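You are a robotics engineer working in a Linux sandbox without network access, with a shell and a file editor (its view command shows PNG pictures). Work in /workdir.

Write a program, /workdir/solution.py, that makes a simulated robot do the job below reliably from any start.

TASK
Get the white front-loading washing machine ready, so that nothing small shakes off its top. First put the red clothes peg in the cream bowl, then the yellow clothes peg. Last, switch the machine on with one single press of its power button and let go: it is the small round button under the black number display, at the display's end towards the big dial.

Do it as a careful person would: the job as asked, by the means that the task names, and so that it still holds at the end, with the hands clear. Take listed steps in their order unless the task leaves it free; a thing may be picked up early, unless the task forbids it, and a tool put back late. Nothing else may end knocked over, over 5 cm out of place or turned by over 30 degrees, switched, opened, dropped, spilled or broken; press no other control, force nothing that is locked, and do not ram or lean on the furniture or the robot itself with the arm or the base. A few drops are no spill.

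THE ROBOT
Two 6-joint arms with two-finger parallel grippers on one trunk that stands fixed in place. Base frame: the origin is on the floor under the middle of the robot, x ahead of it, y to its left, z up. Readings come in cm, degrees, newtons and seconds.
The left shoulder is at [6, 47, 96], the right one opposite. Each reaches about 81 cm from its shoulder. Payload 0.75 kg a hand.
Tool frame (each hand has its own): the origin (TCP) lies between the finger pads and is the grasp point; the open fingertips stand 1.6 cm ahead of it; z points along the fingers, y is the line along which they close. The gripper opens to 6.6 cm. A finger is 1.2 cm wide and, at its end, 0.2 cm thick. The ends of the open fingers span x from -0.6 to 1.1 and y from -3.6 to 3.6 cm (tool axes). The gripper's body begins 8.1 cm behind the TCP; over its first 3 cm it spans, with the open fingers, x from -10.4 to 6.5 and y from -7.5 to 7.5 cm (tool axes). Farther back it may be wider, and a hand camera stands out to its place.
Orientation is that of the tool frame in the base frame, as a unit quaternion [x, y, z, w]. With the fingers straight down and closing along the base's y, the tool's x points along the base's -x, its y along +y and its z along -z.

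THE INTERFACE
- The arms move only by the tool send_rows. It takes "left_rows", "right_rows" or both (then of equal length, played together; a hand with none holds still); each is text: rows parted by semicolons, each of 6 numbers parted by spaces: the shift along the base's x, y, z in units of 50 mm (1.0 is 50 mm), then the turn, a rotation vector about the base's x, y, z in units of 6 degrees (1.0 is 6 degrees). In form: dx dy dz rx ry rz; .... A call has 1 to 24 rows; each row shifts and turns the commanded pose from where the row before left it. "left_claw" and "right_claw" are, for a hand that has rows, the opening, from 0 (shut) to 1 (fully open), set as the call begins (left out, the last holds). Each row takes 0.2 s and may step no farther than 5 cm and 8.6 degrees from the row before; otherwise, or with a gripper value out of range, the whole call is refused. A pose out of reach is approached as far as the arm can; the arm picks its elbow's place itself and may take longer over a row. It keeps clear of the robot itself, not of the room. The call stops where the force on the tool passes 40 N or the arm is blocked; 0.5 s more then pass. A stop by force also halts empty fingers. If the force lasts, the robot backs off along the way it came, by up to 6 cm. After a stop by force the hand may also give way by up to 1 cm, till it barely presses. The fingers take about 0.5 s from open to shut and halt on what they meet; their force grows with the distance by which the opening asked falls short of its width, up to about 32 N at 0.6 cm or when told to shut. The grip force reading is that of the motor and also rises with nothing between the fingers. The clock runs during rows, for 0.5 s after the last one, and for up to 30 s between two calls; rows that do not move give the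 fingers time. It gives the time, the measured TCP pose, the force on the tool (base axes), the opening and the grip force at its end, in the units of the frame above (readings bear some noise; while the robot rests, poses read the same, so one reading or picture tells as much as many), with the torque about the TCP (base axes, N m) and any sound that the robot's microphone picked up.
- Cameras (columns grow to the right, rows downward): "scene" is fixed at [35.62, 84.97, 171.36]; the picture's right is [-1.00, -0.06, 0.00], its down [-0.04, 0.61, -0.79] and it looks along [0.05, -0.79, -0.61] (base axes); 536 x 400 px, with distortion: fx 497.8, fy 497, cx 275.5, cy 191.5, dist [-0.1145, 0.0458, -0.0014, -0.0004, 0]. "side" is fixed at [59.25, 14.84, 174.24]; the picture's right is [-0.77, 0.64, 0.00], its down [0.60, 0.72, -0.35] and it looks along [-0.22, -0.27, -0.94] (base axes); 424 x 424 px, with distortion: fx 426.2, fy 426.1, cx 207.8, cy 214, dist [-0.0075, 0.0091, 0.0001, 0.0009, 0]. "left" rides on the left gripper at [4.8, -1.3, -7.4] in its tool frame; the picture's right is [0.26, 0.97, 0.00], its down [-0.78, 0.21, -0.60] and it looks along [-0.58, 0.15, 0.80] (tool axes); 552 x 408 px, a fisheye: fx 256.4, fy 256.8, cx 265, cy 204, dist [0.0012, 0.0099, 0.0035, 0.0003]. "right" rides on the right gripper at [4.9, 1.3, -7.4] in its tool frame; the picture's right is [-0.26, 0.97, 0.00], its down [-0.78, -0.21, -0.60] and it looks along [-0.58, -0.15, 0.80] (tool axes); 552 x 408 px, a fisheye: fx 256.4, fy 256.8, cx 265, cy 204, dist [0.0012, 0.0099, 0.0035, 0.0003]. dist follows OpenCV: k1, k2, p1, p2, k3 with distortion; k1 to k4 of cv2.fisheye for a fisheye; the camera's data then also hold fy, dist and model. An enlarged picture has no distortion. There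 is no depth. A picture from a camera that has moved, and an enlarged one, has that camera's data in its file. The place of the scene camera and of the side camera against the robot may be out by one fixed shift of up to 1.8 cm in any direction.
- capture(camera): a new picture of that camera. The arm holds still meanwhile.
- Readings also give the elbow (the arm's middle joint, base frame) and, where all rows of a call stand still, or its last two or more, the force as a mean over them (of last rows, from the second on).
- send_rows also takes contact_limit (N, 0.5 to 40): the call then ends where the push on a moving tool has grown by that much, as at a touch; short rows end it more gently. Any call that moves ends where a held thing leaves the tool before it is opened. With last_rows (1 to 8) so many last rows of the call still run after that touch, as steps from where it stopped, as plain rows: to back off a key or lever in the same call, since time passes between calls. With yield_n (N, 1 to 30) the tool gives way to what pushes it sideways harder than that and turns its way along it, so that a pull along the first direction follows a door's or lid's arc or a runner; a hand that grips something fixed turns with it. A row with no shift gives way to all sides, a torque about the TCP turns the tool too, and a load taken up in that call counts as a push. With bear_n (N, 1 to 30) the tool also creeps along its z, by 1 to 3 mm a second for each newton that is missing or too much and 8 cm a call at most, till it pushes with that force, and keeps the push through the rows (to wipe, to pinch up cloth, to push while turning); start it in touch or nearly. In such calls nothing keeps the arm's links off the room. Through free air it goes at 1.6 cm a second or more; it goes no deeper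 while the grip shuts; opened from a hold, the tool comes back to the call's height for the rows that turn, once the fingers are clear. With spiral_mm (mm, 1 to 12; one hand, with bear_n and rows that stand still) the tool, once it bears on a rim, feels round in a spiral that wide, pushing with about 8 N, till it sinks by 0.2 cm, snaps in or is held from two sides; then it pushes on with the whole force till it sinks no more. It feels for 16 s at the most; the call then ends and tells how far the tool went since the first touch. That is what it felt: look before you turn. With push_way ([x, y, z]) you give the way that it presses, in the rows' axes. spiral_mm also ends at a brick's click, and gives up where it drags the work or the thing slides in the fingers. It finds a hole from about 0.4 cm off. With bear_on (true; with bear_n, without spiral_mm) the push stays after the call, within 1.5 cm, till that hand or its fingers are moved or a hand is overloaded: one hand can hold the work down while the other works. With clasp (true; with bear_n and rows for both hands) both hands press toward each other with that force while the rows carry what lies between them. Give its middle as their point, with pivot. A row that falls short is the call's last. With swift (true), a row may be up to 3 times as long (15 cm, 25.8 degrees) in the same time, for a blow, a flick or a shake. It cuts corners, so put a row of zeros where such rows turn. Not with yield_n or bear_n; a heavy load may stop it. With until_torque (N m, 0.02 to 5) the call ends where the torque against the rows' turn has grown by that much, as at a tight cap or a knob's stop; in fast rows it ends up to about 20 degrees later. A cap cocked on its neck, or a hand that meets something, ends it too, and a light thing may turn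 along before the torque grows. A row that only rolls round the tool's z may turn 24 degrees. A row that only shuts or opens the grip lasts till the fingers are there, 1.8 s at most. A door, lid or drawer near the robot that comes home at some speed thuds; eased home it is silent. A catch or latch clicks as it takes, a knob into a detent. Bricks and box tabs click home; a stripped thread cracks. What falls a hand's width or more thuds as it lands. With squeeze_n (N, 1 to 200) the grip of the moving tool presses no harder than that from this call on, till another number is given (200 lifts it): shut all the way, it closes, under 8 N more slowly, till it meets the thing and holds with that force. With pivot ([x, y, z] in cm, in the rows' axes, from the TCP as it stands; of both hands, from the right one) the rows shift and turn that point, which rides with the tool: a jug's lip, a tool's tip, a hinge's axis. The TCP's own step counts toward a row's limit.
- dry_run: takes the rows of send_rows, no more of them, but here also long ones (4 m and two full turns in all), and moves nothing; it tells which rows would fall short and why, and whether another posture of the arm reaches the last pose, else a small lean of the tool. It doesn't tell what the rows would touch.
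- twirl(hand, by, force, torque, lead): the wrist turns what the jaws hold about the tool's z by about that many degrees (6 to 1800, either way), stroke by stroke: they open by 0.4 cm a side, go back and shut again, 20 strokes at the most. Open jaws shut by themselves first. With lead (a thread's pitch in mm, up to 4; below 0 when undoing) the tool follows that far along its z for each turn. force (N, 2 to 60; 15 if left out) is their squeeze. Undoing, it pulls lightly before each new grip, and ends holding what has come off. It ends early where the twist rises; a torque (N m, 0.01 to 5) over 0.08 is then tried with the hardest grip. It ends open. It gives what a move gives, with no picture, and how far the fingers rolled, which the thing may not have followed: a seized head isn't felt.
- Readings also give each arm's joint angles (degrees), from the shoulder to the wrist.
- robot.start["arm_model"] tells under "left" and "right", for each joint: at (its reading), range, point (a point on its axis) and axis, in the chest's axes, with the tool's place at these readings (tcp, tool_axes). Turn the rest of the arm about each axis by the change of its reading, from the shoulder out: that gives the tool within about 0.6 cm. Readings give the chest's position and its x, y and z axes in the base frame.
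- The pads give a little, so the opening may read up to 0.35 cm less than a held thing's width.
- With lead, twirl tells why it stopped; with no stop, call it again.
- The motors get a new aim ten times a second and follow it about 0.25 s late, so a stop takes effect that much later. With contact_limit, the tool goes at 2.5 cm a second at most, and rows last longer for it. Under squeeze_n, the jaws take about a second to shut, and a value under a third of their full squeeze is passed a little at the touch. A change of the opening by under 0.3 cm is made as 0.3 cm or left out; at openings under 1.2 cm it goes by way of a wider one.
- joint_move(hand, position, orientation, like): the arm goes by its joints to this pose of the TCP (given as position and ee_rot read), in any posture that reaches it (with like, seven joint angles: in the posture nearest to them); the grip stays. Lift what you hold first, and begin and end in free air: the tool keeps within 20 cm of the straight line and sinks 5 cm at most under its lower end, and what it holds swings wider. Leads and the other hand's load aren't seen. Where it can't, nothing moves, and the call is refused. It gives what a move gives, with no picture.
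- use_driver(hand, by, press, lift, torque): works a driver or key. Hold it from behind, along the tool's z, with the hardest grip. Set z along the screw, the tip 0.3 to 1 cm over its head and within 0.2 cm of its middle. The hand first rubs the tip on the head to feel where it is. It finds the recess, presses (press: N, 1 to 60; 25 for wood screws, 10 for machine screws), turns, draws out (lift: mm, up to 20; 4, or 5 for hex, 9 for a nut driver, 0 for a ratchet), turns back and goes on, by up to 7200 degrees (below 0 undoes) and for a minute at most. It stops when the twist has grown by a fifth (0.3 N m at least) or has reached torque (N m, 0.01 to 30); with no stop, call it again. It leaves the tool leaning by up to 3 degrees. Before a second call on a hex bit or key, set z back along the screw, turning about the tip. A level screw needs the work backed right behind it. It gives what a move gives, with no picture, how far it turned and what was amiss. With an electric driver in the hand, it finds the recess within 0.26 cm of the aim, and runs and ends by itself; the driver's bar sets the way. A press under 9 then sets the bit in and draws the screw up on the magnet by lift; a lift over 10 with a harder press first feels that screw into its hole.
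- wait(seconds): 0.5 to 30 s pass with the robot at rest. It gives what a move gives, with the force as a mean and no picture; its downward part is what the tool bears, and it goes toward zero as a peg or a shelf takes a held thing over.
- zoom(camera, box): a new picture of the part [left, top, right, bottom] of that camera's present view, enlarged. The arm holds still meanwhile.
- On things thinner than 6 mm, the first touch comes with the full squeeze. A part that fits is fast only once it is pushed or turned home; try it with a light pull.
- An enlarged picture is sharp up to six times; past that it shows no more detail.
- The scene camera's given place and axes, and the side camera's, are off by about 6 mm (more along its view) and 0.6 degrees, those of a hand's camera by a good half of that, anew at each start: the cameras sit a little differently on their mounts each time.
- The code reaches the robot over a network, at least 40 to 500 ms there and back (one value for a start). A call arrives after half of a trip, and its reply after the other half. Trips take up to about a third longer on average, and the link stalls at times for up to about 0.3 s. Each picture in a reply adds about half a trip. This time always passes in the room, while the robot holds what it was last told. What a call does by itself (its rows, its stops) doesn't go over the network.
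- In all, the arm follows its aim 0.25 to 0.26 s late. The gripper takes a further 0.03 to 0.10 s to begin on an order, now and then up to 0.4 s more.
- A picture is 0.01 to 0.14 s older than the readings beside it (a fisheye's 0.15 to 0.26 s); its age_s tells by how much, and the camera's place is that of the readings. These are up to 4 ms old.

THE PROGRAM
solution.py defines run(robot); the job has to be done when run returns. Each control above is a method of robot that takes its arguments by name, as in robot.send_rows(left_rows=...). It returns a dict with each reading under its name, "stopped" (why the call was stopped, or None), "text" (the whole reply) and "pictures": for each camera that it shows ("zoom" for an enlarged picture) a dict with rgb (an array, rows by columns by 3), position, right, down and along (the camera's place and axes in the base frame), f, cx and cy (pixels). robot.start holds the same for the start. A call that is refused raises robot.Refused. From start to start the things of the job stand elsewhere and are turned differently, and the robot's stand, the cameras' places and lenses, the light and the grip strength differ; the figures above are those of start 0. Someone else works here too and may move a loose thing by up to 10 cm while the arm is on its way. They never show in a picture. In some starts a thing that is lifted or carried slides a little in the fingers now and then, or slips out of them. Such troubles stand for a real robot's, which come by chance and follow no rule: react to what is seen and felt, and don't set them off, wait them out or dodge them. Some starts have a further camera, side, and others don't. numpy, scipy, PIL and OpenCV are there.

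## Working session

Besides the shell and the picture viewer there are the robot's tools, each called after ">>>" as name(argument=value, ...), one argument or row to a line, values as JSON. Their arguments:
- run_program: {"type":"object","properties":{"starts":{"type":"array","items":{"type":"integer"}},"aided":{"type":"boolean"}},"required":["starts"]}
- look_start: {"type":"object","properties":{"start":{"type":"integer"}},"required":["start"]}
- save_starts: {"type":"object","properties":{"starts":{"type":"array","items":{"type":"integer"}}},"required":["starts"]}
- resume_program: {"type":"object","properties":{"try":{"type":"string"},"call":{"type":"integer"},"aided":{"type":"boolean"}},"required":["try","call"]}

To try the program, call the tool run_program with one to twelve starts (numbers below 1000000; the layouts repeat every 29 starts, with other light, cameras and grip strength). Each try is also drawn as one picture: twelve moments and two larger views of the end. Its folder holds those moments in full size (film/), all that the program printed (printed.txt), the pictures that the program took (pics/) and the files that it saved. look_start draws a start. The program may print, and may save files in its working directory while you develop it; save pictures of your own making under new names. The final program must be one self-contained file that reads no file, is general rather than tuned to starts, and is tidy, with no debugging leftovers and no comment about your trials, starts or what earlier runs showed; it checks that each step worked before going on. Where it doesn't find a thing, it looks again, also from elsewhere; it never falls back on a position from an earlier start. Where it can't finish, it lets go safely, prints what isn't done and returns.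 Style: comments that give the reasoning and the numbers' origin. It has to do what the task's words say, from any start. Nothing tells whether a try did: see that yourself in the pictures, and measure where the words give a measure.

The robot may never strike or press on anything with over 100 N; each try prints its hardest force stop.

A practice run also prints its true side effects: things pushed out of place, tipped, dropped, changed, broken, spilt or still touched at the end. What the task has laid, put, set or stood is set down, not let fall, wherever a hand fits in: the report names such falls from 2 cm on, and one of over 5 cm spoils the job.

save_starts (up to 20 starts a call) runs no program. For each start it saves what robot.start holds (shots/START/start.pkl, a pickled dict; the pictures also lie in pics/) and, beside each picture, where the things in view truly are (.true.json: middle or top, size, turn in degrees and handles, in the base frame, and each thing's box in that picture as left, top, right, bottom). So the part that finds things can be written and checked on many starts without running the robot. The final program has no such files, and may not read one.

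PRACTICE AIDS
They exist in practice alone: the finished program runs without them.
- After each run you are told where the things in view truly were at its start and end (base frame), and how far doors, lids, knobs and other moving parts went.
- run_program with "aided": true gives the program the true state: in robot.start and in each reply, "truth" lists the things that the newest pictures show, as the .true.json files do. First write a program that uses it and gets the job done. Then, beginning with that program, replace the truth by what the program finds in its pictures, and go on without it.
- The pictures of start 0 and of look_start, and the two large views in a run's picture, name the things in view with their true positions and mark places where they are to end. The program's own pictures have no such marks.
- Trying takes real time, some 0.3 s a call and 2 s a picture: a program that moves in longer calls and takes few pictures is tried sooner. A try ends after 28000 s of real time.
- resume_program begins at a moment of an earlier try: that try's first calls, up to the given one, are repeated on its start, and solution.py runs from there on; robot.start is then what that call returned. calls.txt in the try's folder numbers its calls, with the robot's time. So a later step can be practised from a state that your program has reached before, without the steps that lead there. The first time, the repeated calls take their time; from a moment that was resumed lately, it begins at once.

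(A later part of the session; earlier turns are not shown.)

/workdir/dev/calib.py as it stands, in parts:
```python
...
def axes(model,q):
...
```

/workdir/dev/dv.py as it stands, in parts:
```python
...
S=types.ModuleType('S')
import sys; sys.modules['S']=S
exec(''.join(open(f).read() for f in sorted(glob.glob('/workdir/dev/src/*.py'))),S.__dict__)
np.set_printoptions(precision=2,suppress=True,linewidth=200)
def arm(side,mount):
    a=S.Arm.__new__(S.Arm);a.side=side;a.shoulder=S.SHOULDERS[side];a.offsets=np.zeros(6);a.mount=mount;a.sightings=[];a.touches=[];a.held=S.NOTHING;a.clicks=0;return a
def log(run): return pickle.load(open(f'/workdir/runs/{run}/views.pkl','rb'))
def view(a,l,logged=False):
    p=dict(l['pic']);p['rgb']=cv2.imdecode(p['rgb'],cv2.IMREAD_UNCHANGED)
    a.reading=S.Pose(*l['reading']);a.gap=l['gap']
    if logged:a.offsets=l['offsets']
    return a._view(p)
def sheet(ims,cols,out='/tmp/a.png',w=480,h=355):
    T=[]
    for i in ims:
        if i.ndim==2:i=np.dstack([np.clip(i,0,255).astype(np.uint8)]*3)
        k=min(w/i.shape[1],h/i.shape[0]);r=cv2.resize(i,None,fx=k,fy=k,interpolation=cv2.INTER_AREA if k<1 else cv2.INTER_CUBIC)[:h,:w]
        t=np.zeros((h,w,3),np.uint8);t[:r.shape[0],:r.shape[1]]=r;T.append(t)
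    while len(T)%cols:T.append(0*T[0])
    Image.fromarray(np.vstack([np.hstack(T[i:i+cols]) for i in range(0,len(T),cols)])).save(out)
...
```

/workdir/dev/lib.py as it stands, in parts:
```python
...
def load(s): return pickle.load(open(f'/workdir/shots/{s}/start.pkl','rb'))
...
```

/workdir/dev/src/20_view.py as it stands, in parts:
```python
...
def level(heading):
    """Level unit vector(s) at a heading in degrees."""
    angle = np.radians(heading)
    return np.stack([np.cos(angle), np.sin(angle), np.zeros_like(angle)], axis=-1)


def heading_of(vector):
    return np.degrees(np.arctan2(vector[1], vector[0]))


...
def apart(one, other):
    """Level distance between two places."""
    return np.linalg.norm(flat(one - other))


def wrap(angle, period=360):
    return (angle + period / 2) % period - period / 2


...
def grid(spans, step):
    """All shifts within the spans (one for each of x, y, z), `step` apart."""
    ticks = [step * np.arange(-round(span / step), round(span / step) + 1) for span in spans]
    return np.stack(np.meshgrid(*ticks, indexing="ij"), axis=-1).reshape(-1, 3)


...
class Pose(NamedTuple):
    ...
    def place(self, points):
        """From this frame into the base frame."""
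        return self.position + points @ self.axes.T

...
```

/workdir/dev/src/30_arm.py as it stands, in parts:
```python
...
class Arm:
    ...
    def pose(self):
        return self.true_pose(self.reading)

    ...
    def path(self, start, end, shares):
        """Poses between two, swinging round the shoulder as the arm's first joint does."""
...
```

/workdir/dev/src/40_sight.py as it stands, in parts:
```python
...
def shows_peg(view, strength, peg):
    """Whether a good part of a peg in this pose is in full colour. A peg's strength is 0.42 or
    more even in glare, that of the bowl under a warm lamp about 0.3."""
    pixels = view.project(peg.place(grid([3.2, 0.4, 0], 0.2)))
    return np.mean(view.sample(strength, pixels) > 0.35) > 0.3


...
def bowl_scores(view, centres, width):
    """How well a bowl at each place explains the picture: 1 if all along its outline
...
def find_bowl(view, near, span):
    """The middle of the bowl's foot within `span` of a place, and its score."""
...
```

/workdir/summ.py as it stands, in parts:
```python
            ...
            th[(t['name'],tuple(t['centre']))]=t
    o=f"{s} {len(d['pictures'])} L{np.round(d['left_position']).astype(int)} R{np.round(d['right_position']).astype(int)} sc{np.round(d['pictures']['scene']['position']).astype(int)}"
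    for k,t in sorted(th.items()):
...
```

>>> run_program(
  starts=[23,48,30,31,32,33,35,36,37,38],
  aided=true,
)

```text
start 23: the program ran to its end; ended at 160 s after 104 calls; force stops 0; side effects: none; picture: runs/022_start23/film.png
truly, at the start (base frame, cm): clothes peg middle [48.8, -26.8, 85.5], turned 166.0 degrees; crumb bowl middle [73.3, -25.3, 88.2], turned -100.0 degrees; clothes peg middle [58.6, -10.2, 85.5], turned 39.0 degrees; washing machine power button middle [39.2, -1.0, 76.0], slid to -0.0 (shut 0.0, open 0.2); clothes peg jaw middle [48.4, -27.6, 85.5], turned to -0.0 degrees (shut 0.0, open 14.0); right laundry drawer middle [50.8, -39.5, 129.6], slid to 0.0 (shut 0.0, open 21.8); clothes peg jaw middle [58.2, -9.5, 85.5], turned to -0.0 degrees (shut 0.0, open 14.0); washing machine start button middle [31.7, -8.4, 76.0], slid to -0.0 (shut 0.0, open 0.2); washing machine program dial middle [49.5, 10.6, 77.6], turned to 0.0 degrees (shut 0.0, open 315.0)
truly, at the end (base frame, cm): clothes peg middle [73.1, -24.9, 86.0], turned -158.0 degrees; crumb bowl middle [73.3, -25.3, 88.2], turned -100.0 degrees; clothes peg middle [73.4, -26.2, 86.9], turned 15.0 degrees; washing machine power button middle [39.2, -1.0, 76.0], slid to -0.0 (shut 0.0, open 0.2); washing machine start button middle [31.7, -8.4, 76.0], slid to -0.0 (shut 0.0, open 0.2); washing machine program dial middle [49.5, 10.6, 77.6], turned to 0.0 degrees (shut 0.0, open 315.0); right laundry drawer middle [50.8, -39.5, 129.6], slid to 0.0 (shut 0.0, open 21.8); clothes peg jaw middle [73.3, -25.3, 87.0], turned to -0.0 degrees (shut 0.0, open 14.0); clothes peg jaw middle [73.3, -25.8, 85.9], turned to -0.0 degrees (shut 0.0, open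 14.0)
truly, parts that move: washing machine power button slides from 0 (shut) to 2 (open) mm: -0 at the start, -0 to 0.8 on the way, -0 at the end; clothes peg jaw turns from 0 (shut) to 14 (open) degrees: -0 at the start, -0 to -0 on the way, -0 at the end; right laundry drawer slides from 0 (shut) to 218 (open) mm: 0 at the start, 0 to 0 on the way, 0 at the end; clothes peg jaw turns from 0 (shut) to 14 (open) degrees: -0 at the start, -0 to -0 on the way, -0 at the end; washing machine start button slides from 0 (shut) to 2 (open) mm: -0 at the start, -0 to -0 on the way, -0 at the end; washing machine program dial turns from 0 (shut) to 315 (open) degrees: 0 at the start, 0 to 0 on the way, 0 at the end; clothes peg jaw turns from 0 (shut) to 14 (open) degrees: -0 at the start, -0 to -0 on the way, -0 at the end; clothes peg jaw turns from 0 (shut) to 14 (open) degrees: -0 at the start, -0 to -0 on the way, -0 at the end
grasp r [ 48.8 -27.8] 165 [0.5, 180.0, 30.0, 0.0, 3.8] 0.0
   shut 1.19 True [ 0.06 -0.25  0.09]
release 2.9 tilt 42 58.8
in r 6.2 
grasp y [ 58.9 -10.6] 38 [0.5, 0.0, 35.0, 0.0, 3.8] 0.0
   shut 1.1 True [ 0.05 -0.03  0.07]
release 2.7 tilt 40 58.7
in y 6.2 [0.24 0.27 0.45]
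  CALL 99 None click
   pressed 1 0.02 [-0.84 -0.02 -0.33]
lit 0.46
Both pegs are in the bowl, and the machine is on.
calls 104 views 36

start 48: the program ran to its end; ended at 165 s after 103 calls; force stops 0; side effects: none; picture: runs/022_start48/film.png
truly, at the start (base frame, cm): clothes peg middle [45.0, -22.9, 85.5], turned 47.0 degrees; crumb bowl middle [62.3, -8.3, 88.2], turned 130.0 degrees; clothes peg middle [57.3, 4.5, 85.5], turned -121.0 degrees; washing machine power button middle [42.7, -4.5, 76.0], slid to -0.0 (shut 0.0, open 0.2); clothes peg jaw middle [44.5, -22.2, 85.5], turned to -0.0 degrees (shut 0.0, open 14.0); right laundry drawer middle [54.4, -43.1, 129.6], slid to 0.0 (shut 0.0, open 21.8); washing machine start button middle [35.3, -11.9, 76.0], slid to -0.0 (shut 0.0, open 0.2); clothes peg jaw middle [57.9, 3.9, 85.5], turned to -0.0 degrees (shut 0.0, open 14.0); washing machine program dial middle [53.1, 7.0, 77.6], turned to 0.0 degrees (shut 0.0, open 315.0); washing powder box middle [67.5, 14.6, 97.5], turned -135.0 degrees
truly, at the end (base frame, cm): clothes peg middle [62.8, -9.2, 85.9], turned 36.0 degrees; crumb bowl middle [62.3, -8.3, 88.2], turned 130.0 degrees; clothes peg middle [62.0, -7.7, 85.6], turned -147.0 degrees; washing machine power button middle [42.7, -4.5, 76.0], slid to -0.0 (shut 0.0, open 0.2); washing machine start button middle [35.3, -11.9, 76.0], slid to -0.0 (shut 0.0, open 0.2); clothes peg jaw middle [61.9, -7.8, 86.4], turned to -0.0 degrees (shut 0.0, open 14.0); clothes peg jaw middle [62.4, -8.5, 85.9], turned to -0.0 degrees (shut 0.0, open 14.0); washing machine program dial middle [53.1, 7.0, 77.6], turned to 0.0 degrees (shut 0.0, open 315.0); right laundry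 drawer middle [54.4, -43.1, 129.6], slid to 0.0 (shut 0.0, open 21.8); washing powder box middle [67.5, 14.6, 97.5], turned -135.0 degrees
truly, parts that move: washing machine power button slides from 0 (shut) to 2 (open) mm: -0 at the start, -0 to 2 on the way, -0 at the end; clothes peg jaw turns from 0 (shut) to 14 (open) degrees: -0 at the start, -0 to -0 on the way, -0 at the end; right laundry drawer slides from 0 (shut) to 218 (open) mm: 0 at the start, 0 to 0 on the way, 0 at the end; washing machine start button slides from 0 (shut) to 2 (open) mm: -0 at the start, -0 to -0 on the way, -0 at the end; clothes peg jaw turns from 0 (shut) to 14 (open) degrees: -0 at the start, -0 to -0 on the way, -0 at the end; washing machine program dial turns from 0 (shut) to 315 (open) degrees: 0 at the start, 0 to 0 on the way, 0 at the end; washing machine soap drawer slides from 0 (shut) to 200 (open) mm: 0 at the start, 0 to 0 on the way, 0 at the end; clothes peg jaw turns from 0 (shut) to 14 (open) degrees: -0 at the start, -0 to -0 on the way, -0 at the end
grasp r [ 44.8 -22.1] 50 [0.5, 0.0, 30.0, 0.0, 3.8] 0.0
   shut 1.08 True [0.07 0.07 0.08]
release 1.6 tilt 34 58.1
   at [-0.3  -0.31  0.06]
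in r 6.9 
grasp y [56.6  4.1] -120 [0.5, 140.0, 50.0, 0.0, 5.0] 0.0
   shut 1.13 True [ 0.31 -0.27  0.09]
bowl [61.79 -8.05] [61.79 -8.15] 0.48
release 3.0 tilt 38 56.5
in y 8.2 [0.23 0.27 0.51]
  CALL 98 None click
   pressed 1 0.01 [-0.83  0.1  -0.29]
lit 0.43
Both pegs are in the bowl, and the machine is on.
calls 103 views 33

start 30: the program ran to its end; ended at 184 s after 112 calls; force stops 0; side effects: clothes peg was let fall 3 cm into its place; picture: runs/022_start30/film.png
truly, at the start (base frame, cm): clothes peg middle [58.6, -29.4, 85.5], turned 135.0 degrees; crumb bowl middle [79.6, -29.3, 88.2], turned -51.0 degrees; clothes peg middle [66.5, -16.7, 85.5], turned 42.0 degrees; washing machine power button middle [42.7, -4.5, 76.0], slid to -0.0 (shut 0.0, open 0.2); right laundry drawer middle [54.4, -43.0, 129.6], slid to 0.0 (shut 0.0, open 21.8); clothes peg jaw middle [57.9, -29.8, 85.5], turned to -0.0 degrees (shut 0.0, open 14.0)
truly, at the end (base frame, cm): clothes peg middle [79.6, -29.7, 85.9], turned 16.0 degrees; crumb bowl middle [79.5, -29.3, 88.2], turned -51.0 degrees; clothes peg middle [79.8, -30.6, 85.9], turned 16.0 degrees; washing machine power button middle [42.7, -4.5, 76.0], slid to -0.0 (shut 0.0, open 0.2); washing machine start button middle [35.3, -11.9, 76.0], slid to -0.0 (shut 0.0, open 0.2); washing machine program dial middle [53.1, 7.0, 77.6], turned to 0.0 degrees (shut 0.0, open 315.0); right laundry drawer middle [54.4, -43.0, 129.6], slid to 0.0 (shut 0.0, open 21.8); clothes peg jaw middle [79.5, -28.9, 85.9], turned to -0.0 degrees (shut 0.0, open 14.0); clothes peg jaw middle [80.0, -30.3, 86.6], turned to -0.0 degrees (shut 0.0, open 14.0)
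truly, parts that move: washing machine power button slides from 0 (shut) to 2 (open) mm: -0 at the start, -0 to 1 on the way, -0 at the end; right laundry drawer slides from 0 (shut) to 218 (open) mm: 0 at the start, 0 to 0 on the way, 0 at the end; clothes peg jaw turns from 0 (shut) to 14 (open) degrees: -0 at the start, -0 to -0 on the way, -0 at the end; washing machine program dial turns from 0 (shut) to 315 (open) degrees: 0 at the start, 0 to 0 on the way, 0 at the end; clothes peg jaw turns from 0 (shut) to 14 (open) degrees: -0 at the start, -0 to -0 on the way, -0 at the end; clothes peg jaw turns from 0 (shut) to 14 (open) degrees: -0 at the start, -0 to -0 on the way, -0 at the end; washing machine start button slides from 0 (shut) to 2 (open) mm: -0 at the start, -0 to -0 on the way, -0 at the end; washing machine soap drawer slides from 0 (shut) to 200 (open) mm: 0 at the start, 0 to 0 on the way, 0 at the end
bowl [ 81.14 -32.2 ] [ 79.79 -29.95] 0.8
grasp r [ 58.2 -30. ] 135 [2.4, -20.0, 15.0, 0.0, 4.4] 0.0
   shut 0.78 True [-0.04  0.06  0.04]
release 3.9 tilt 64 58.8
in r 2.8 
grasp y [ 66.5 -16.9] 41 [1.5, 0.0, 40.0, 0.0, 3.8] 0.0
   shut 0.94 True [-0.08 -0.19  0.06]
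bowl [ 79.89 -29.95] [ 79.34 -29.95] 0.29
bowl [ 81.14 -32.2 ] [ 79.69 -30.05] 0.59
release 4.8 tilt 62 58.9
   at [-0.35 -0.2  -0.9 ]
in y 2.8 [0.27 0.3  0.44]
  CALL 107 None click
   pressed 1 0.05 [-0.88 -0.02 -0.19]
lit 0.46
Both pegs are in the bowl, and the machine is on.
calls 112 views 39

start 31: the program ran to its end; ended at 164 s after 110 calls; force stops 0; side effects: none; picture: runs/022_start31/film.png
truly, at the start (base frame, cm): clothes peg middle [52.8, -27.8, 85.5], turned -47.0 degrees; crumb bowl middle [72.1, -15.0, 88.2], turned -68.0 degrees; clothes peg middle [61.6, -6.1, 85.5], turned -150.0 degrees; washing machine power button middle [39.2, -1.0, 76.0], slid to -0.0 (shut 0.0, open 0.2); right laundry drawer middle [50.8, -39.5, 129.6], slid to 0.0 (shut 0.0, open 21.8); clothes peg jaw middle [53.5, -27.4, 85.5], turned to -0.0 degrees (shut 0.0, open 14.0); washing machine start button middle [31.7, -8.4, 76.0], slid to -0.0 (shut 0.0, open 0.2); washing machine program dial middle [49.5, 10.6, 77.6], turned to 0.0 degrees (shut 0.0, open 315.0); clothes peg jaw middle [61.9, -6.9, 85.5], turned to -0.0 degrees (shut 0.0, open 14.0)
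truly, at the end (base frame, cm): clothes peg middle [69.3, -22.0, 85.9], turned 27.0 degrees; crumb bowl middle [69.2, -21.6, 88.2], turned -69.0 degrees; clothes peg middle [69.4, -21.1, 86.9], turned -157.0 degrees; washing machine power button middle [39.2, -1.0, 76.0], slid to -0.0 (shut 0.0, open 0.2); washing machine start button middle [31.7, -8.4, 76.0], slid to -0.0 (shut 0.0, open 0.2); clothes peg jaw middle [69.6, -21.9, 87.0], turned to -0.0 degrees (shut 0.0, open 14.0); clothes peg jaw middle [69.0, -21.2, 85.9], turned to -0.0 degrees (shut 0.0, open 14.0); washing machine program dial middle [49.5, 10.6, 77.6], turned to 0.0 degrees (shut 0.0, open 315.0); right laundry drawer middle [50.8, -39.5, 129.6], slid to 0.0 (shut 0.0, open 21.8)
truly, parts that move: washing machine power button slides from 0 (shut) to 2 (open) mm: -0 at the start, -0 to 1.3 on the way, -0 at the end; right laundry drawer slides from 0 (shut) to 218 (open) mm: 0 at the start, 0 to 0 on the way, 0 at the end; clothes peg jaw turns from 0 (shut) to 14 (open) degrees: -0 at the start, -0 to -0 on the way, -0 at the end; washing machine start button slides from 0 (shut) to 2 (open) mm: -0 at the start, -0 to -0 on the way, -0 at the end; washing machine program dial turns from 0 (shut) to 315 (open) degrees: 0 at the start, 0 to 0 on the way, 0 at the end; clothes peg jaw turns from 0 (shut) to 14 (open) degrees: -0 at the start, -0 to -0 on the way, -0 at the end; washing machine soap drawer slides from 0 (shut) to 200 (open) mm: 0 at the start, 0 to 0 on the way, 0 at the end; clothes peg jaw turns from 0 (shut) to 14 (open) degrees: -0 at the start, -0 to -0 on the way, -0 at the end
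grasp r [ 52.6 -28. ] -48 [1.5, 0.0, 20.0, 0.0, 3.8] 0.0
   shut 0.94 True [-0.01 -0.15  0.  ]
bowl [ 71.94 -15.7 ] [ 69.14 -22.  ] 0.53
bowl [ 69.14 -22.  ] [ 68.99 -22.1 ] 0.44
release 2.4 tilt 34 58.8
in r 7.4 
grasp y [61.7 -6.8] -150 [0.5, 180.0, 35.0, 0.0, 3.8] 0.0
   shut 1.19 True [ 0.22 -0.04  0.19]
bowl [ 68.99 -22.1 ] [ 68.99 -22.35] 0.41
release 2.3 tilt 34 57.4
   at [-0.4  -0.06 -0.18]
in y 6.8 [0.27 0.29 0.47]
  CALL 105 None click
   pressed 1 0.03 [-0.63  0.05 -0.34]
lit 0.43
Both pegs are in the bowl, and the machine is on.
calls 110 views 38

start 32: the program ran to its end; ended at 153 s after 106 calls; force stops 0; side effects: none; picture: runs/022_start32/film.png
truly, at the start (base frame, cm): clothes peg middle [51.6, -24.2, 85.5], turned 2.0 degrees; crumb bowl middle [75.2, -21.9, 88.2], turned -13.0 degrees; clothes peg middle [57.8, -8.6, 85.5], turned 152.0 degrees; washing machine power button middle [39.2, -1.0, 76.0], slid to -0.0 (shut 0.0, open 0.2); right laundry drawer middle [50.8, -39.5, 129.6], slid to 0.0 (shut 0.0, open 21.8); clothes peg jaw middle [51.7, -23.4, 85.5], turned to -0.0 degrees (shut 0.0, open 14.0); clothes peg jaw middle [57.3, -9.3, 85.5], turned to -0.0 degrees (shut 0.0, open 14.0); washing machine start button middle [31.7, -8.4, 76.0], slid to -0.0 (shut 0.0, open 0.2); washing machine program dial middle [49.5, 10.6, 77.6], turned to 0.0 degrees (shut 0.0, open 315.0)
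truly, at the end (base frame, cm): clothes peg middle [75.4, -22.3, 85.9], turned 19.0 degrees; crumb bowl middle [75.2, -21.9, 88.2], turned -13.0 degrees; clothes peg middle [75.2, -21.4, 86.9], turned -170.0 degrees; washing machine power button middle [39.2, -1.0, 76.0], slid to -0.0 (shut 0.0, open 0.2); washing machine start button middle [31.7, -8.4, 76.0], slid to -0.0 (shut 0.0, open 0.2); washing machine program dial middle [49.5, 10.6, 77.6], turned to 0.0 degrees (shut 0.0, open 315.0); right laundry drawer middle [50.8, -39.5, 129.6], slid to 0.0 (shut 0.0, open 21.8); clothes peg jaw middle [75.2, -22.2, 87.0], turned to -0.0 degrees (shut 0.0, open 14.0); clothes peg jaw middle [75.3, -21.5, 85.9], turned to -0.0 degrees (shut 0.0, open 14.0)
truly, parts that move: washing machine power button slides from 0 (shut) to 2 (open) mm: -0 at the start, -0 to 1.3 on the way, -0 at the end; right laundry drawer slides from 0 (shut) to 218 (open) mm: 0 at the start, 0 to 0 on the way, 0 at the end; clothes peg jaw turns from 0 (shut) to 14 (open) degrees: -0 at the start, -0 to -0 on the way, -0 at the end; clothes peg jaw turns from 0 (shut) to 14 (open) degrees: -0 at the start, -0 to -0 on the way, -0 at the end; washing machine start button slides from 0 (shut) to 2 (open) mm: -0 at the start, -0 to -0 on the way, -0 at the end; washing machine program dial turns from 0 (shut) to 315 (open) degrees: 0 at the start, 0 to 0 on the way, 0 at the end; washing machine soap drawer slides from 0 (shut) to 200 (open) mm: 0 at the start, 0 to 0 on the way, 0 at the end; clothes peg jaw turns from 0 (shut) to 14 (open) degrees: -0 at the start, -0 to -0 on the way, -0 at the end
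grasp r [ 51.9 -23.4] 3 [1.5, 0.0, 15.0, 0.0, 3.8] 0.0
   shut 0.96 True [ 0.26 -0.46  0.06]
release 3.8 tilt 58 58.7
   at [-0.2  -0.11 -0.38]
in r 5.2 
grasp y [57.5 -8.6] 153 [0.5, 190.0, 50.0, 0.0, 4.1] 0.0
   shut 1.16 True [ 0.08 -0.12  0.09]
release 4.7 tilt 56 58.9
in y 5.8 [0.26 0.3  0.48]
  CALL 101 None click
   pressed 1 0.08 [-0.56  0.02 -0.24]
lit 0.43
Both pegs are in the bowl, and the machine is on.
calls 106 views 36

start 33: the program ran to its end; ended at 146 s after 99 calls; force stops 0; side effects: none; picture: runs/022_start33/film.png
truly, at the start (base frame, cm): clothes peg middle [50.8, -22.6, 85.5], turned 38.0 degrees; crumb bowl middle [62.9, -10.5, 88.2], turned 139.0 degrees; clothes peg middle [56.0, -2.5, 85.5], turned 50.0 degrees; washing machine power button middle [35.6, -4.5, 76.0], slid to -0.0 (shut 0.0, open 0.2); clothes peg jaw middle [50.5, -21.9, 85.5], turned to -0.0 degrees (shut 0.0, open 14.0); washing machine start button middle [28.2, -11.9, 76.0], slid to -0.0 (shut 0.0, open 0.2); right laundry drawer middle [47.3, -43.1, 129.6], slid to 0.0 (shut 0.0, open 21.8); washing machine program dial middle [46.0, 7.0, 77.6], turned to 0.0 degrees (shut 0.0, open 315.0); clothes peg jaw middle [55.5, -1.9, 85.5], turned to -0.0 degrees (shut 0.0, open 14.0); washing powder box middle [68.9, 12.4, 97.5], turned -135.0 degrees
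truly, at the end (base frame, cm): clothes peg middle [63.1, -11.0, 85.9], turned 31.0 degrees; crumb bowl middle [63.0, -10.5, 88.2], turned 139.0 degrees; clothes peg middle [63.0, -11.1, 86.9], turned 32.0 degrees; washing machine power button middle [35.6, -4.5, 76.0], slid to -0.0 (shut 0.0, open 0.2); washing machine start button middle [28.2, -11.9, 76.0], slid to -0.0 (shut 0.0, open 0.2); washing machine program dial middle [46.0, 7.0, 77.6], turned to 0.0 degrees (shut 0.0, open 315.0); clothes peg jaw middle [62.7, -10.3, 86.9], turned to -0.0 degrees (shut 0.0, open 14.0); clothes peg jaw middle [62.8, -10.2, 85.9], turned to -0.0 degrees (shut 0.0, open 14.0); right laundry drawer middle [47.3, -43.1, 129.6], slid to 0.0 (shut 0.0, open 21.8); washing powder box middle [68.9, 12.4, 97.5], turned -135.0 degrees
truly, parts that move: washing machine power button slides from 0 (shut) to 2 (open) mm: -0 at the start, -0 to 2 on the way, -0 at the end; clothes peg jaw turns from 0 (shut) to 14 (open) degrees: -0 at the start, -0 to -0 on the way, -0 at the end; washing machine start button slides from 0 (shut) to 2 (open) mm: -0 at the start, -0 to -0 on the way, -0 at the end; right laundry drawer slides from 0 (shut) to 218 (open) mm: 0 at the start, 0 to 0 on the way, 0 at the end; washing machine program dial turns from 0 (shut) to 315 (open) degrees: 0 at the start, 0 to 0 on the way, 0 at the end; clothes peg jaw turns from 0 (shut) to 14 (open) degrees: -0 at the start, -0 to -0 on the way, -0 at the end; washing machine soap drawer slides from 0 (shut) to 200 (open) mm: 0 at the start, 0 to 0 on the way, 0 at the end; clothes peg jaw turns from 0 (shut) to 14 (open) degrees: -0 at the start, -0 to -0 on the way, -0 at the end
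grasp r [ 51.2 -22.1] 39 [0.5, 0.0, 30.0, 0.0, 3.8] 0.0
   shut 1.04 True [ 0.2  -0.07  0.08]
release 1.7 tilt 34 58.5
   at [-0.32 -0.21 -0.29]
in r 6.1 
grasp y [56.  -2.2] 50 [0.5, -10.0, 35.0, -6.0, 4.1] 0.0
   shut 1.04 True [-0.04  0.07  0.31]
release 2.4 tilt 36 57.9
in y 7.0 [0.26 0.31 0.51]
  CALL 94 None click
   pressed 1 0.01 [-1.03 -0.15 -0.23]
lit 0.45
Both pegs are in the bowl, and the machine is on.
calls 99 views 35

start 35: the program ran to its end; ended at 163 s after 108 calls; force stops 0; side effects: none; picture: runs/022_start35/film.png
truly, at the start (base frame, cm): clothes peg middle [45.9, -10.8, 85.5], turned -125.0 degrees; crumb bowl middle [64.7, -4.4, 88.2], turned -118.0 degrees; clothes peg middle [46.9, 1.2, 85.5], turned 8.0 degrees; washing machine power button middle [39.2, -1.0, 76.0], slid to -0.0 (shut 0.0, open 0.2); clothes peg jaw middle [47.0, 2.0, 85.5], turned to -0.0 degrees (shut 0.0, open 14.0); clothes peg jaw middle [46.5, -11.4, 85.5], turned to -0.0 degrees (shut 0.0, open 14.0); washing machine start button middle [31.7, -8.4, 76.0], slid to -0.0 (shut 0.0, open 0.2); right laundry drawer middle [50.8, -39.5, 129.6], slid to 0.0 (shut 0.0, open 21.8); washing machine program dial middle [49.5, 10.6, 77.6], turned to 0.0 degrees (shut 0.0, open 315.0); washing powder box middle [64.5, 17.5, 97.5], turned -135.0 degrees
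truly, at the end (base frame, cm): clothes peg middle [64.4, -3.9, 85.9], turned -139.0 degrees; crumb bowl middle [64.7, -4.4, 88.2], turned -118.0 degrees; clothes peg middle [65.2, -5.1, 85.9], turned 41.0 degrees; washing machine power button middle [39.2, -1.0, 76.0], slid to -0.0 (shut 0.0, open 0.2); washing machine start button middle [31.7, -8.4, 76.0], slid to -0.0 (shut 0.0, open 0.2); washing machine program dial middle [49.5, 10.6, 77.6], turned to 0.0 degrees (shut 0.0, open 315.0); right laundry drawer middle [50.8, -39.5, 129.6], slid to 0.0 (shut 0.0, open 21.8); clothes peg jaw middle [65.8, -5.5, 86.3], turned to -0.0 degrees (shut 0.0, open 14.0); clothes peg jaw middle [64.9, -4.6, 85.9], turned to -0.0 degrees (shut 0.0, open 14.0); washing powder box middle [64.5, 17.5, 97.5], turned -135.0 degrees
truly, parts that move: washing machine power button slides from 0 (shut) to 2 (open) mm: -0 at the start, -0 to 1.5 on the way, -0 at the end; clothes peg jaw turns from 0 (shut) to 14 (open) degrees: -0 at the start, -0 to -0 on the way, -0 at the end; clothes peg jaw turns from 0 (shut) to 14 (open) degrees: -0 at the start, -0 to -0 on the way, -0 at the end; washing machine start button slides from 0 (shut) to 2 (open) mm: -0 at the start, -0 to -0 on the way, -0 at the end; right laundry drawer slides from 0 (shut) to 218 (open) mm: 0 at the start, 0 to 0 on the way, 0 at the end; washing machine program dial turns from 0 (shut) to 315 (open) degrees: 0 at the start, 0 to 0 on the way, 0 at the end; washing machine soap drawer slides from 0 (shut) to 200 (open) mm: 0 at the start, 0 to 0 on the way, 0 at the end; clothes peg jaw turns from 0 (shut) to 14 (open) degrees: -0 at the start, -0 to -0 on the way, -0 at the end
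grasp r [ 47.4 -11.9] -126 [0.5, 180.0, 30.0, 0.0, 3.8] 0.0
   shut 1.15 True [-0.01 -0.1   0.05]
release 4.2 tilt 52 58.7
in r 5.4 
grasp y [48.3  0.8] 6 [0.5, 0.0, 35.0, 0.0, 3.8] 0.0
   shut 1.07 True [ 0.13 -0.08  0.01]
release 3.9 tilt 48 58.9
   at [ 0.01 -0.04 -0.48]
in y 7.2 [0.19 0.26 0.5 ]
  CALL 103 None click
   pressed 1 0.16 [-0.49 -0.04 -0.29]
lit 0.38
Both pegs are in the bowl, and the machine is on.
calls 108 views 35

start 36: the program ran to its end; ended at 170 s after 106 calls; force stops 0; side effects: none; picture: runs/022_start36/film.png
truly, at the start (base frame, cm): clothes peg middle [52.3, -28.8, 85.5], turned -57.0 degrees; crumb bowl middle [66.7, -22.7, 88.2], turned 44.0 degrees; clothes peg middle [56.4, -15.9, 85.5], turned -124.0 degrees; washing machine power button middle [39.2, -1.0, 76.0], slid to -0.0 (shut 0.0, open 0.2); right laundry drawer middle [50.8, -39.5, 129.6], slid to 0.0 (shut 0.0, open 21.8); clothes peg jaw middle [53.0, -28.4, 85.5], turned to -0.0 degrees (shut 0.0, open 14.0); clothes peg jaw middle [57.0, -16.5, 85.5], turned to -0.0 degrees (shut 0.0, open 14.0); washing machine start button middle [31.7, -8.4, 76.0], slid to -0.0 (shut 0.0, open 0.2); washing machine program dial middle [49.5, 10.6, 77.6], turned to 0.0 degrees (shut 0.0, open 315.0)
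truly, at the end (base frame, cm): clothes peg middle [66.8, -23.1, 85.9], turned 21.0 degrees; crumb bowl middle [66.7, -22.7, 88.2], turned 44.0 degrees; clothes peg middle [66.5, -22.5, 87.0], turned -158.0 degrees; washing machine power button middle [39.2, -1.0, 76.0], slid to -0.0 (shut 0.0, open 0.2); clothes peg jaw middle [66.7, -23.3, 87.0], turned to -0.0 degrees (shut 0.0, open 14.0); washing machine start button middle [31.7, -8.4, 76.0], slid to -0.0 (shut 0.0, open 0.2); clothes peg jaw middle [66.7, -22.3, 85.9], turned to -0.0 degrees (shut 0.0, open 14.0); washing machine program dial middle [49.5, 10.6, 77.6], turned to 0.0 degrees (shut 0.0, open 315.0); right laundry drawer middle [50.8, -39.5, 129.6], slid to 0.0 (shut 0.0, open 21.8)
truly, parts that move: washing machine power button slides from 0 (shut) to 2 (open) mm: -0 at the start, -0 to 0.8 on the way, -0 at the end; right laundry drawer slides from 0 (shut) to 218 (open) mm: 0 at the start, 0 to 0 on the way, 0 at the end; clothes peg jaw turns from 0 (shut) to 14 (open) degrees: -0 at the start, -0 to -0 on the way, -0 at the end; clothes peg jaw turns from 0 (shut) to 14 (open) degrees: -0 at the start, -0 to -0 on the way, -0 at the end; washing machine start button slides from 0 (shut) to 2 (open) mm: -0 at the start, -0 to -0 on the way, -0 at the end; washing machine program dial turns from 0 (shut) to 315 (open) degrees: 0 at the start, 0 to 0 on the way, 0 at the end; clothes peg jaw turns from 0 (shut) to 14 (open) degrees: -0 at the start, -0 to -0 on the way, -0 at the end; clothes peg jaw turns from 0 (shut) to 14 (open) degrees: -0 at the start, -0 to -0 on the way, -0 at the end
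grasp r [ 53.  -29.6] -58 [0.5, 0.0, 30.0, 0.0, 3.8] 0.0
   shut 1.09 True [0.04 0.06 0.06]
release 1.6 tilt 28 57.3
in r 7.6 
grasp y [ 57.5 -17.4] -125 [0.5, 180.0, 20.0, 0.0, 3.8] 0.0
   shut 1.14 True [ 0.26 -0.16  0.12]
bowl [ 67.44 -24.3 ] [ 67.29 -24.45] 0.49
release 2.5 tilt 24 57.6
in y 8.5 [0.26 0.32 0.5 ]
  CALL 101 None click
   pressed 1 0.11 [-0.66 -0.15 -0.22]
lit 0.39
Both pegs are in the bowl, and the machine is on.
calls 106 views 37

start 37: the program ran to its end; ended at 193 s after 105 calls; force stops 0; side effects: none; picture: runs/022_start37/film.png
truly, at the start (base frame, cm): clothes peg middle [51.6, -24.9, 85.5], turned -131.0 degrees; crumb bowl middle [68.5, -12.9, 88.2], turned 124.0 degrees; clothes peg middle [52.8, -8.2, 85.5], turned 140.0 degrees; washing machine power button middle [39.2, -8.0, 76.0], slid to -0.0 (shut 0.0, open 0.2); clothes peg jaw middle [52.1, -25.6, 85.5], turned to -0.0 degrees (shut 0.0, open 14.0); clothes peg jaw middle [52.2, -8.7, 85.5], turned to -0.0 degrees (shut 0.0, open 14.0); washing machine start button middle [31.7, -15.5, 76.0], slid to -0.0 (shut 0.0, open 0.2); washing machine program dial middle [49.5, 3.5, 77.6], turned to 0.0 degrees (shut 0.0, open 315.0); right laundry drawer middle [50.8, -46.6, 129.6], slid to 0.0 (shut 0.0, open 21.8)
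truly, at the end (base frame, cm): clothes peg middle [68.5, -12.7, 85.9], turned -148.0 degrees; crumb bowl middle [68.5, -12.9, 88.2], turned 124.0 degrees; clothes peg middle [69.0, -12.2, 87.0], turned -150.0 degrees; washing machine power button middle [39.2, -8.0, 76.0], slid to -0.0 (shut 0.0, open 0.2); washing machine start button middle [31.7, -15.5, 76.0], slid to -0.0 (shut 0.0, open 0.2); washing machine program dial middle [49.5, 3.5, 77.6], turned to 0.0 degrees (shut 0.0, open 315.0); clothes peg jaw middle [68.8, -13.4, 85.9], turned to -0.0 degrees (shut 0.0, open 14.0); clothes peg jaw middle [69.3, -13.0, 87.0], turned to -0.0 degrees (shut 0.0, open 14.0); right laundry drawer middle [50.8, -46.6, 129.6], slid to 0.0 (shut 0.0, open 21.8)
truly, parts that move: washing machine power button slides from 0 (shut) to 2 (open) mm: -0 at the start, -0 to 1.6 on the way, -0 at the end; clothes peg jaw turns from 0 (shut) to 14 (open) degrees: -0 at the start, -0 to 3.1 on the way, 3.1 at the end; clothes peg jaw turns from 0 (shut) to 14 (open) degrees: -0 at the start, -0 to -0 on the way, -0 at the end; washing machine start button slides from 0 (shut) to 2 (open) mm: -0 at the start, -0 to -0 on the way, -0 at the end; washing machine program dial turns from 0 (shut) to 315 (open) degrees: 0 at the start, 0 to 0 on the way, 0 at the end; right laundry drawer slides from 0 (shut) to 218 (open) mm: 0 at the start, 0 to 0 on the way, 0 at the end; washing machine soap drawer slides from 0 (shut) to 200 (open) mm: 0 at the start, 0 to 0 on the way, 0 at the end; clothes peg jaw turns from 0 (shut) to 14 (open) degrees: 3.5 at the start, 3.5 to 3.5 on the way, 3.5 at the end
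grasp r [ 52.2 -25.7] -132 [0.5, 180.0, 30.0, 0.0, 3.8] 0.0
   shut 1.12 True [0.12 0.06 0.12]
release 3.2 tilt 44 58.7
in r 5.4 
grasp y [52.9 -8.9] 140 [0.5, 190.0, 50.0, 0.0, 4.1] 0.0
   shut 1.12 True [0.08 0.03 0.18]
release 3.4 tilt 46 58.3
in y 7.6 [0.22 0.28 0.51]
  CALL 100 None click
   pressed 1 0.09 [-0.49  0.06 -0.2 ]
lit 0.35
Both pegs are in the bowl, and the machine is on.
calls 105 views 34

start 38: the program ran to its end; ended at 166 s after 110 calls; force stops 0; side effects: none; picture: runs/022_start38/film.png
truly, at the start (base frame, cm): clothes peg middle [55.8, -25.5, 85.5], turned 20.0 degrees; crumb bowl middle [70.1, -13.4, 88.2], turned -35.0 degrees; clothes peg middle [59.7, -3.8, 85.5], turned 52.0 degrees; washing machine power button middle [39.2, -8.0, 76.0], slid to -0.0 (shut 0.0, open 0.2); washing machine program dial middle [49.5, 3.5, 77.6], turned to 0.0 degrees (shut 0.0, open 315.0); clothes peg jaw middle [59.1, -3.1, 85.5], turned to -0.0 degrees (shut 0.0, open 14.0); washing machine start button middle [31.7, -15.5, 76.0], slid to -0.0 (shut 0.0, open 0.2)
truly, at the end (base frame, cm): clothes peg middle [70.0, -22.9, 85.9], turned 21.0 degrees; crumb bowl middle [70.0, -22.7, 88.2], turned -36.0 degrees; clothes peg middle [70.4, -23.6, 85.6], turned 24.0 degrees; washing machine power button middle [39.2, -8.0, 76.0], slid to -0.0 (shut 0.0, open 0.2); washing machine start button middle [31.7, -15.5, 76.0], slid to -0.0 (shut 0.0, open 0.2); clothes peg jaw middle [69.8, -22.1, 85.9], turned to -0.0 degrees (shut 0.0, open 14.0); clothes peg jaw middle [70.6, -23.5, 86.4], turned to -0.0 degrees (shut 0.0, open 14.0); washing machine program dial middle [49.5, 3.5, 77.6], turned to 0.0 degrees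 (shut 0.0, open 315.0); right laundry drawer middle [50.8, -46.6, 129.6], slid to 0.0 (shut 0.0, open 21.8)
truly, parts that move: washing machine power button slides from 0 (shut) to 2 (open) mm: -0 at the start, -0 to 2 on the way, -0 at the end; washing machine program dial turns from 0 (shut) to 315 (open) degrees: 0 at the start, 0 to 0 on the way, 0 at the end; clothes peg jaw turns from 0 (shut) to 14 (open) degrees: -0 at the start, -0 to -0 on the way, -0 at the end; washing machine start button slides from 0 (shut) to 2 (open) mm: -0 at the start, -0 to -0 on the way, -0 at the end; clothes peg jaw turns from 0 (shut) to 14 (open) degrees: -0 at the start, -0 to -0 on the way, -0 at the end; right laundry drawer slides from 0 (shut) to 218 (open) mm: 0 at the start, 0 to 0 on the way, 0 at the end; clothes peg jaw turns from 0 (shut) to 14 (open) degrees: -0 at the start, -0 to -0 on the way, -0 at the end; washing machine soap drawer slides from 0 (shut) to 200 (open) mm: 0 at the start, 0 to 0 on the way, 0 at the end
bowl [ 69.14 -13.8 ] [ 70.44 -22.2 ] 0.75
grasp r [ 56.2 -24.6] 20 [0.5, 0.0, 30.0, 0.0, 3.8] 0.0
   shut 1.08 True [0.03 0.16 0.2 ]
release 2.0 tilt 36 58.6
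in r 6.7 
grasp y [59.7 -3.1] 51 [0.5, 0.0, 45.0, 0.0, 3.8] 0.0
   shut 1.08 True [-0.29  0.37  0.15]
release 2.6 tilt 40 57.9
in y 6.4 [0.27 0.28 0.54]
  CALL 105 None click
   pressed 1 0.15 [-0.61  0.02 -0.24]
lit 0.44
Both pegs are in the bowl, and the machine is on.
calls 110 views 37
```

```bash
cd /workdir/dev
cat > /tmp/v2.py <<'E'
import sys; sys.path.insert(0,'/workdir/dev')
from dv import *
ims=[]
for arg in sys.argv[1:]:
    run,ns=arg.split(':');L=log(run)
    for l in L:
        if str(l['n']) in ns.split(','):
            a=arm(l['side'],l['mount']);v=view(a,l,True);im=v.rgb.copy()
            cv2.putText(im,f"{l['n']} gap {l['gap']}",(5,20),0,.7,(255,0,255),2);ims.append(im)
    print([l['n'] for l in L])
sheet(ims,3,w=414,h=306)
E
python3 /tmp/v2.py 022_start30:999; cat > /tmp/p.py <<'E'
import sys; sys.path.insert(0,'/workdir/dev')
from dv import *
for f in sorted(glob.glob('/workdir/runs/02[0-9]*/moves.pkl')):
    M=[m for m in pickle.load(open(f,'rb')) if m['k'].get('left_rows')]
    i=[k for k,m in enumerate(M) if 'click' in str(m.get('heard'))]
    if not i:continue
    j=[k for k,m in enumerate(M) if m['k'].get('left_claw')==0][0];c=np.array(M[i[0]]['left_position']);U=S.level(-45)
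    print(f.split('/')[3][2:].replace('_start',':'),[round(float((np.array(m['left_position'])-c)@U),1) for m in M[j-1:i[0]] if m['k']['left_rows'].count(';')>5],end='; ')
E
python3 /tmp/p.py
```

```text
[3, 4, 6, 7, 8, 10, 11, 12, 14, 15, 16, 18, 19, 20, 23, 26, 27, 29, 30, 44, 46, 53, 55, 56, 58, 59, 72, 74, 77, 79, 86, 89, 91, 93, 95, 98, 99, 110, 111]
0:1 [-1.8, -2.0, -1.1]; 0:12 [-1.7, -1.8, -1.1]; 0:14 [-1.6, -1.9, -1.6, -1.3]; 0:15 [-1.9, -2.0, -1.7, -1.4]; 0:16 [-1.6, -2.0, -1.4]; 0:17 [-1.5, -1.9, -1.0]; 0:20 [-1.9, -2.0, -1.3]; 0:24 [-1.9, -2.1, -1.4]; 0:4 [-1.4, -2.1, -1.4, -1.4]; 0:9 [-1.8, -2.0, -1.2]; 1:18 [-1.8, -1.9, -1.2, -1.2]; 1:25 [-1.7, -2.1, -1.4]; 1:26 [-1.8, -1.7, -1.1, -0.8]; 1:27 [-1.8, -2.2, -1.3]; 1:28 [-1.6, -1.7, -1.1]; 1:29 [-1.5, -1.9, -1.1]; 1:34 [-1.4, -1.9, -1.2]; 1:48 [-1.6, -2.0, -1.4]; 1:50 [-2.0, -2.1, -1.2]; 2:23 [-1.5, -1.7, -0.9]; 2:30 [-1.5, -1.5, -0.9]; 2:31 [-1.7, -1.9, -1.2, -1.1]; 2:32 [-1.9, -2.0, -1.3]; 2:33 [-1.6, -1.6, -0.8]; 2:35 [-1.8, -2.2, -1.3]; 2:36 [-1.7, -2.0, -1.2]; 2:37 [-1.8, -2.2, -1.3]; 2:38 [-2.0, -1.9, -1.2]; 2:48 [-1.5, -1.6, -1.0, -1.0, -1.0]; Traceback (most recent call last):
  File "/tmp/v2.py", line 11, in <module>
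    sheet(ims,3,w=414,h=306)
    ~~~~~^^^^^^^^^^^^^^^^^^^
  File "/workdir/dev/dv.py", line 23, in sheet
    Image.fromarray(np.vstack([np.hstack(T[i:i+cols]) for i in range(0,len(T),cols)])).save(out)
                    ~~~~~~~~~^^^^^^^^^^^^^^^^^^^^^^^^^^^^^^^^^^^^^^^^^^^^^^^^^^^^^^^^
    return _nx.concatenate(arrs, 0, dtype=dtype, casting=casting)
           ~~~~~~~~~~~~~~~^^^^^^^^^^^^^^^^^^^^^^^^^^^^^^^^^^^^^^^
ValueError: need at least one array to concatenate
```

```bash
cd /workdir/dev; python3 /tmp/v2.py 022_start30:44,46,53,72,79,86
```

```text
[3, 4, 6, 7, 8, 10, 11, 12, 14, 15, 16, 18, 19, 20, 23, 26, 27, 29, 30, 44, 46, 53, 55, 56, 58, 59, 72, 74, 77, 79, 86, 89, 91, 93, 95, 98, 99, 110, 111]
```

View /tmp/a.png

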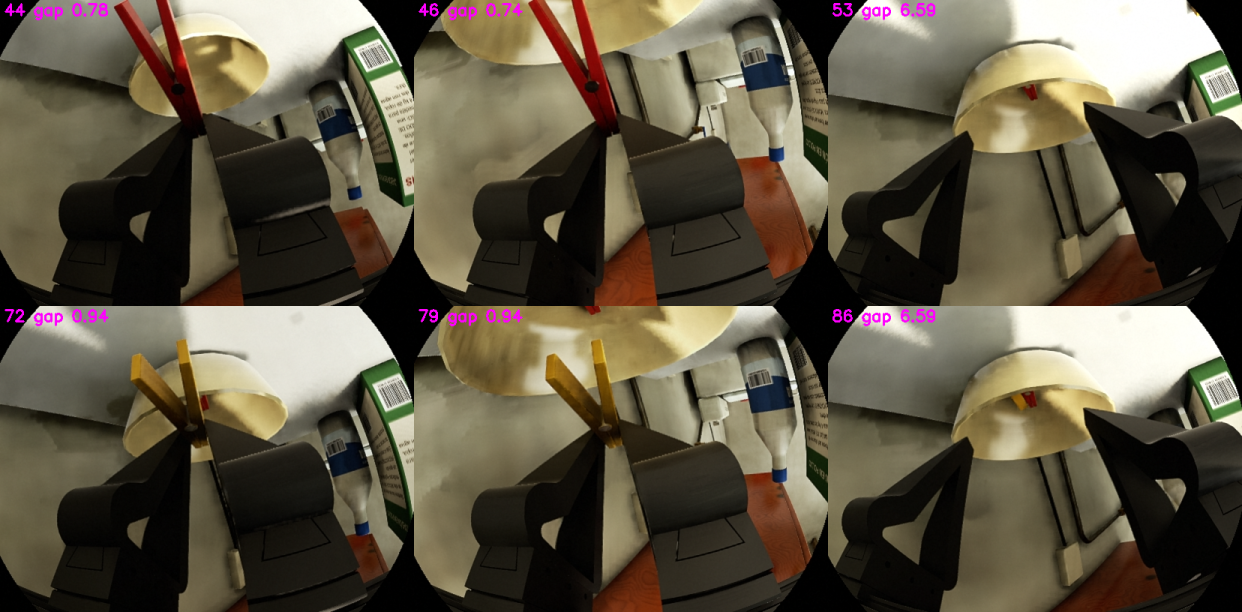

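```bash
cd /workdir/dev; cat > t_b4.py <<'E'
from dv import *
R=[]
for f in sorted(glob.glob('/workdir/runs/0[12]*/views.pkl')):
    run=f.split('/')[3]
    if run[:3] not in('018','020','022'):continue
    for l in log(run):
        if l['side']!='right' or l['n']<17 or l['pic'].get('model')!='fisheye':continue
        B=[t['centre'] for t in l['truth'] or [] if 'bowl' in t['name']]
        if not B:continue
        B=np.array(B[0]);a=arm('right',l['mount']);v=view(a,l,True)
        tilt=np.degrees(np.arccos(-a.pose.axes[2,2]));d=S.apart(a.pose.place(S.TIP),B)
        if abs(S.wrap(S.heading_of(B-v.camera.position)-S.heading_of(a.pose.axes[:,2])))>15 or not 38<tilt<47 or not 4<d<13 or a.pose.position[2]<94:continue
        c,s=S.find_bowl(v,B,5)
        C=c+S.grid([13,13,0],1.2);C=C[np.linalg.norm(C-c,axis=1)>6];sc=S.bowl_scores(v,C,1.0);c2=C[np.argmax(sc)]
        C=c2+S.grid([1.6,1.6,0],.4);m=S.bowl_scores(v,C,.5);c2=C[np.argmax(m)];fine=S.bowl_scores(v,c2+S.grid([.45,.45,0],.15),.25).max()
        R.append((s,S.bowl_scores(v,c+S.grid([.4,.4,0],.4),.5).max(),S.bowl_scores(v,c+S.grid([.4,.4,0],.4),1).max(),fine,m.max(),sc.max(),l['gap']<2,S.apart(c,B)))
        if s<.4:print(run,l['n'],np.array(R[-1]))
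R=np.array(R);print(len(R))
for h in(0,1):
    Q=R[R[:,6]==h];print('held',h,len(Q),'true min/5%/50%\n',np.percentile(Q[:,:3],[0,5,50],axis=0),'\nfalse 50/95/max\n',np.percentile(Q[:,3:6],[50,95,100],axis=0))
E
time python3 t_b4.py
```

```text
020_start1 54 [0.37 0.43 0.49 0.28 0.38 0.5  0.   0.6 ]
020_start1 73 [0.21 0.29 0.37 0.11 0.16 0.23 1.   0.75]
020_start1 87 [0.38 0.44 0.48 0.3  0.4  0.48 0.   0.43]
020_start9 71 [0.39 0.45 0.48 0.21 0.25 0.27 1.   0.68]
022_start30 72 [0.33 0.39 0.43 0.25 0.35 0.32 1.   0.71]
122
held 0 60 true min/5%/50%
 [[0.37 0.43 0.48]
 [0.42 0.49 0.54]
 [0.63 0.7  0.73]] 
false 50/95/max
 [[0.27 0.37 0.49]
 [0.35 0.45 0.57]
 [0.38 0.48 0.58]]
held 1 62 true min/5%/50%
 [[0.21 0.29 0.37]
 [0.42 0.48 0.54]
 [0.63 0.68 0.7 ]] 
false 50/95/max
 [[0.22 0.27 0.31]
 [0.35 0.43 0.41]
 [0.47 0.48 0.46]]
real	0m13.999s
user	0m13.218s
sys	0m0.838s
```

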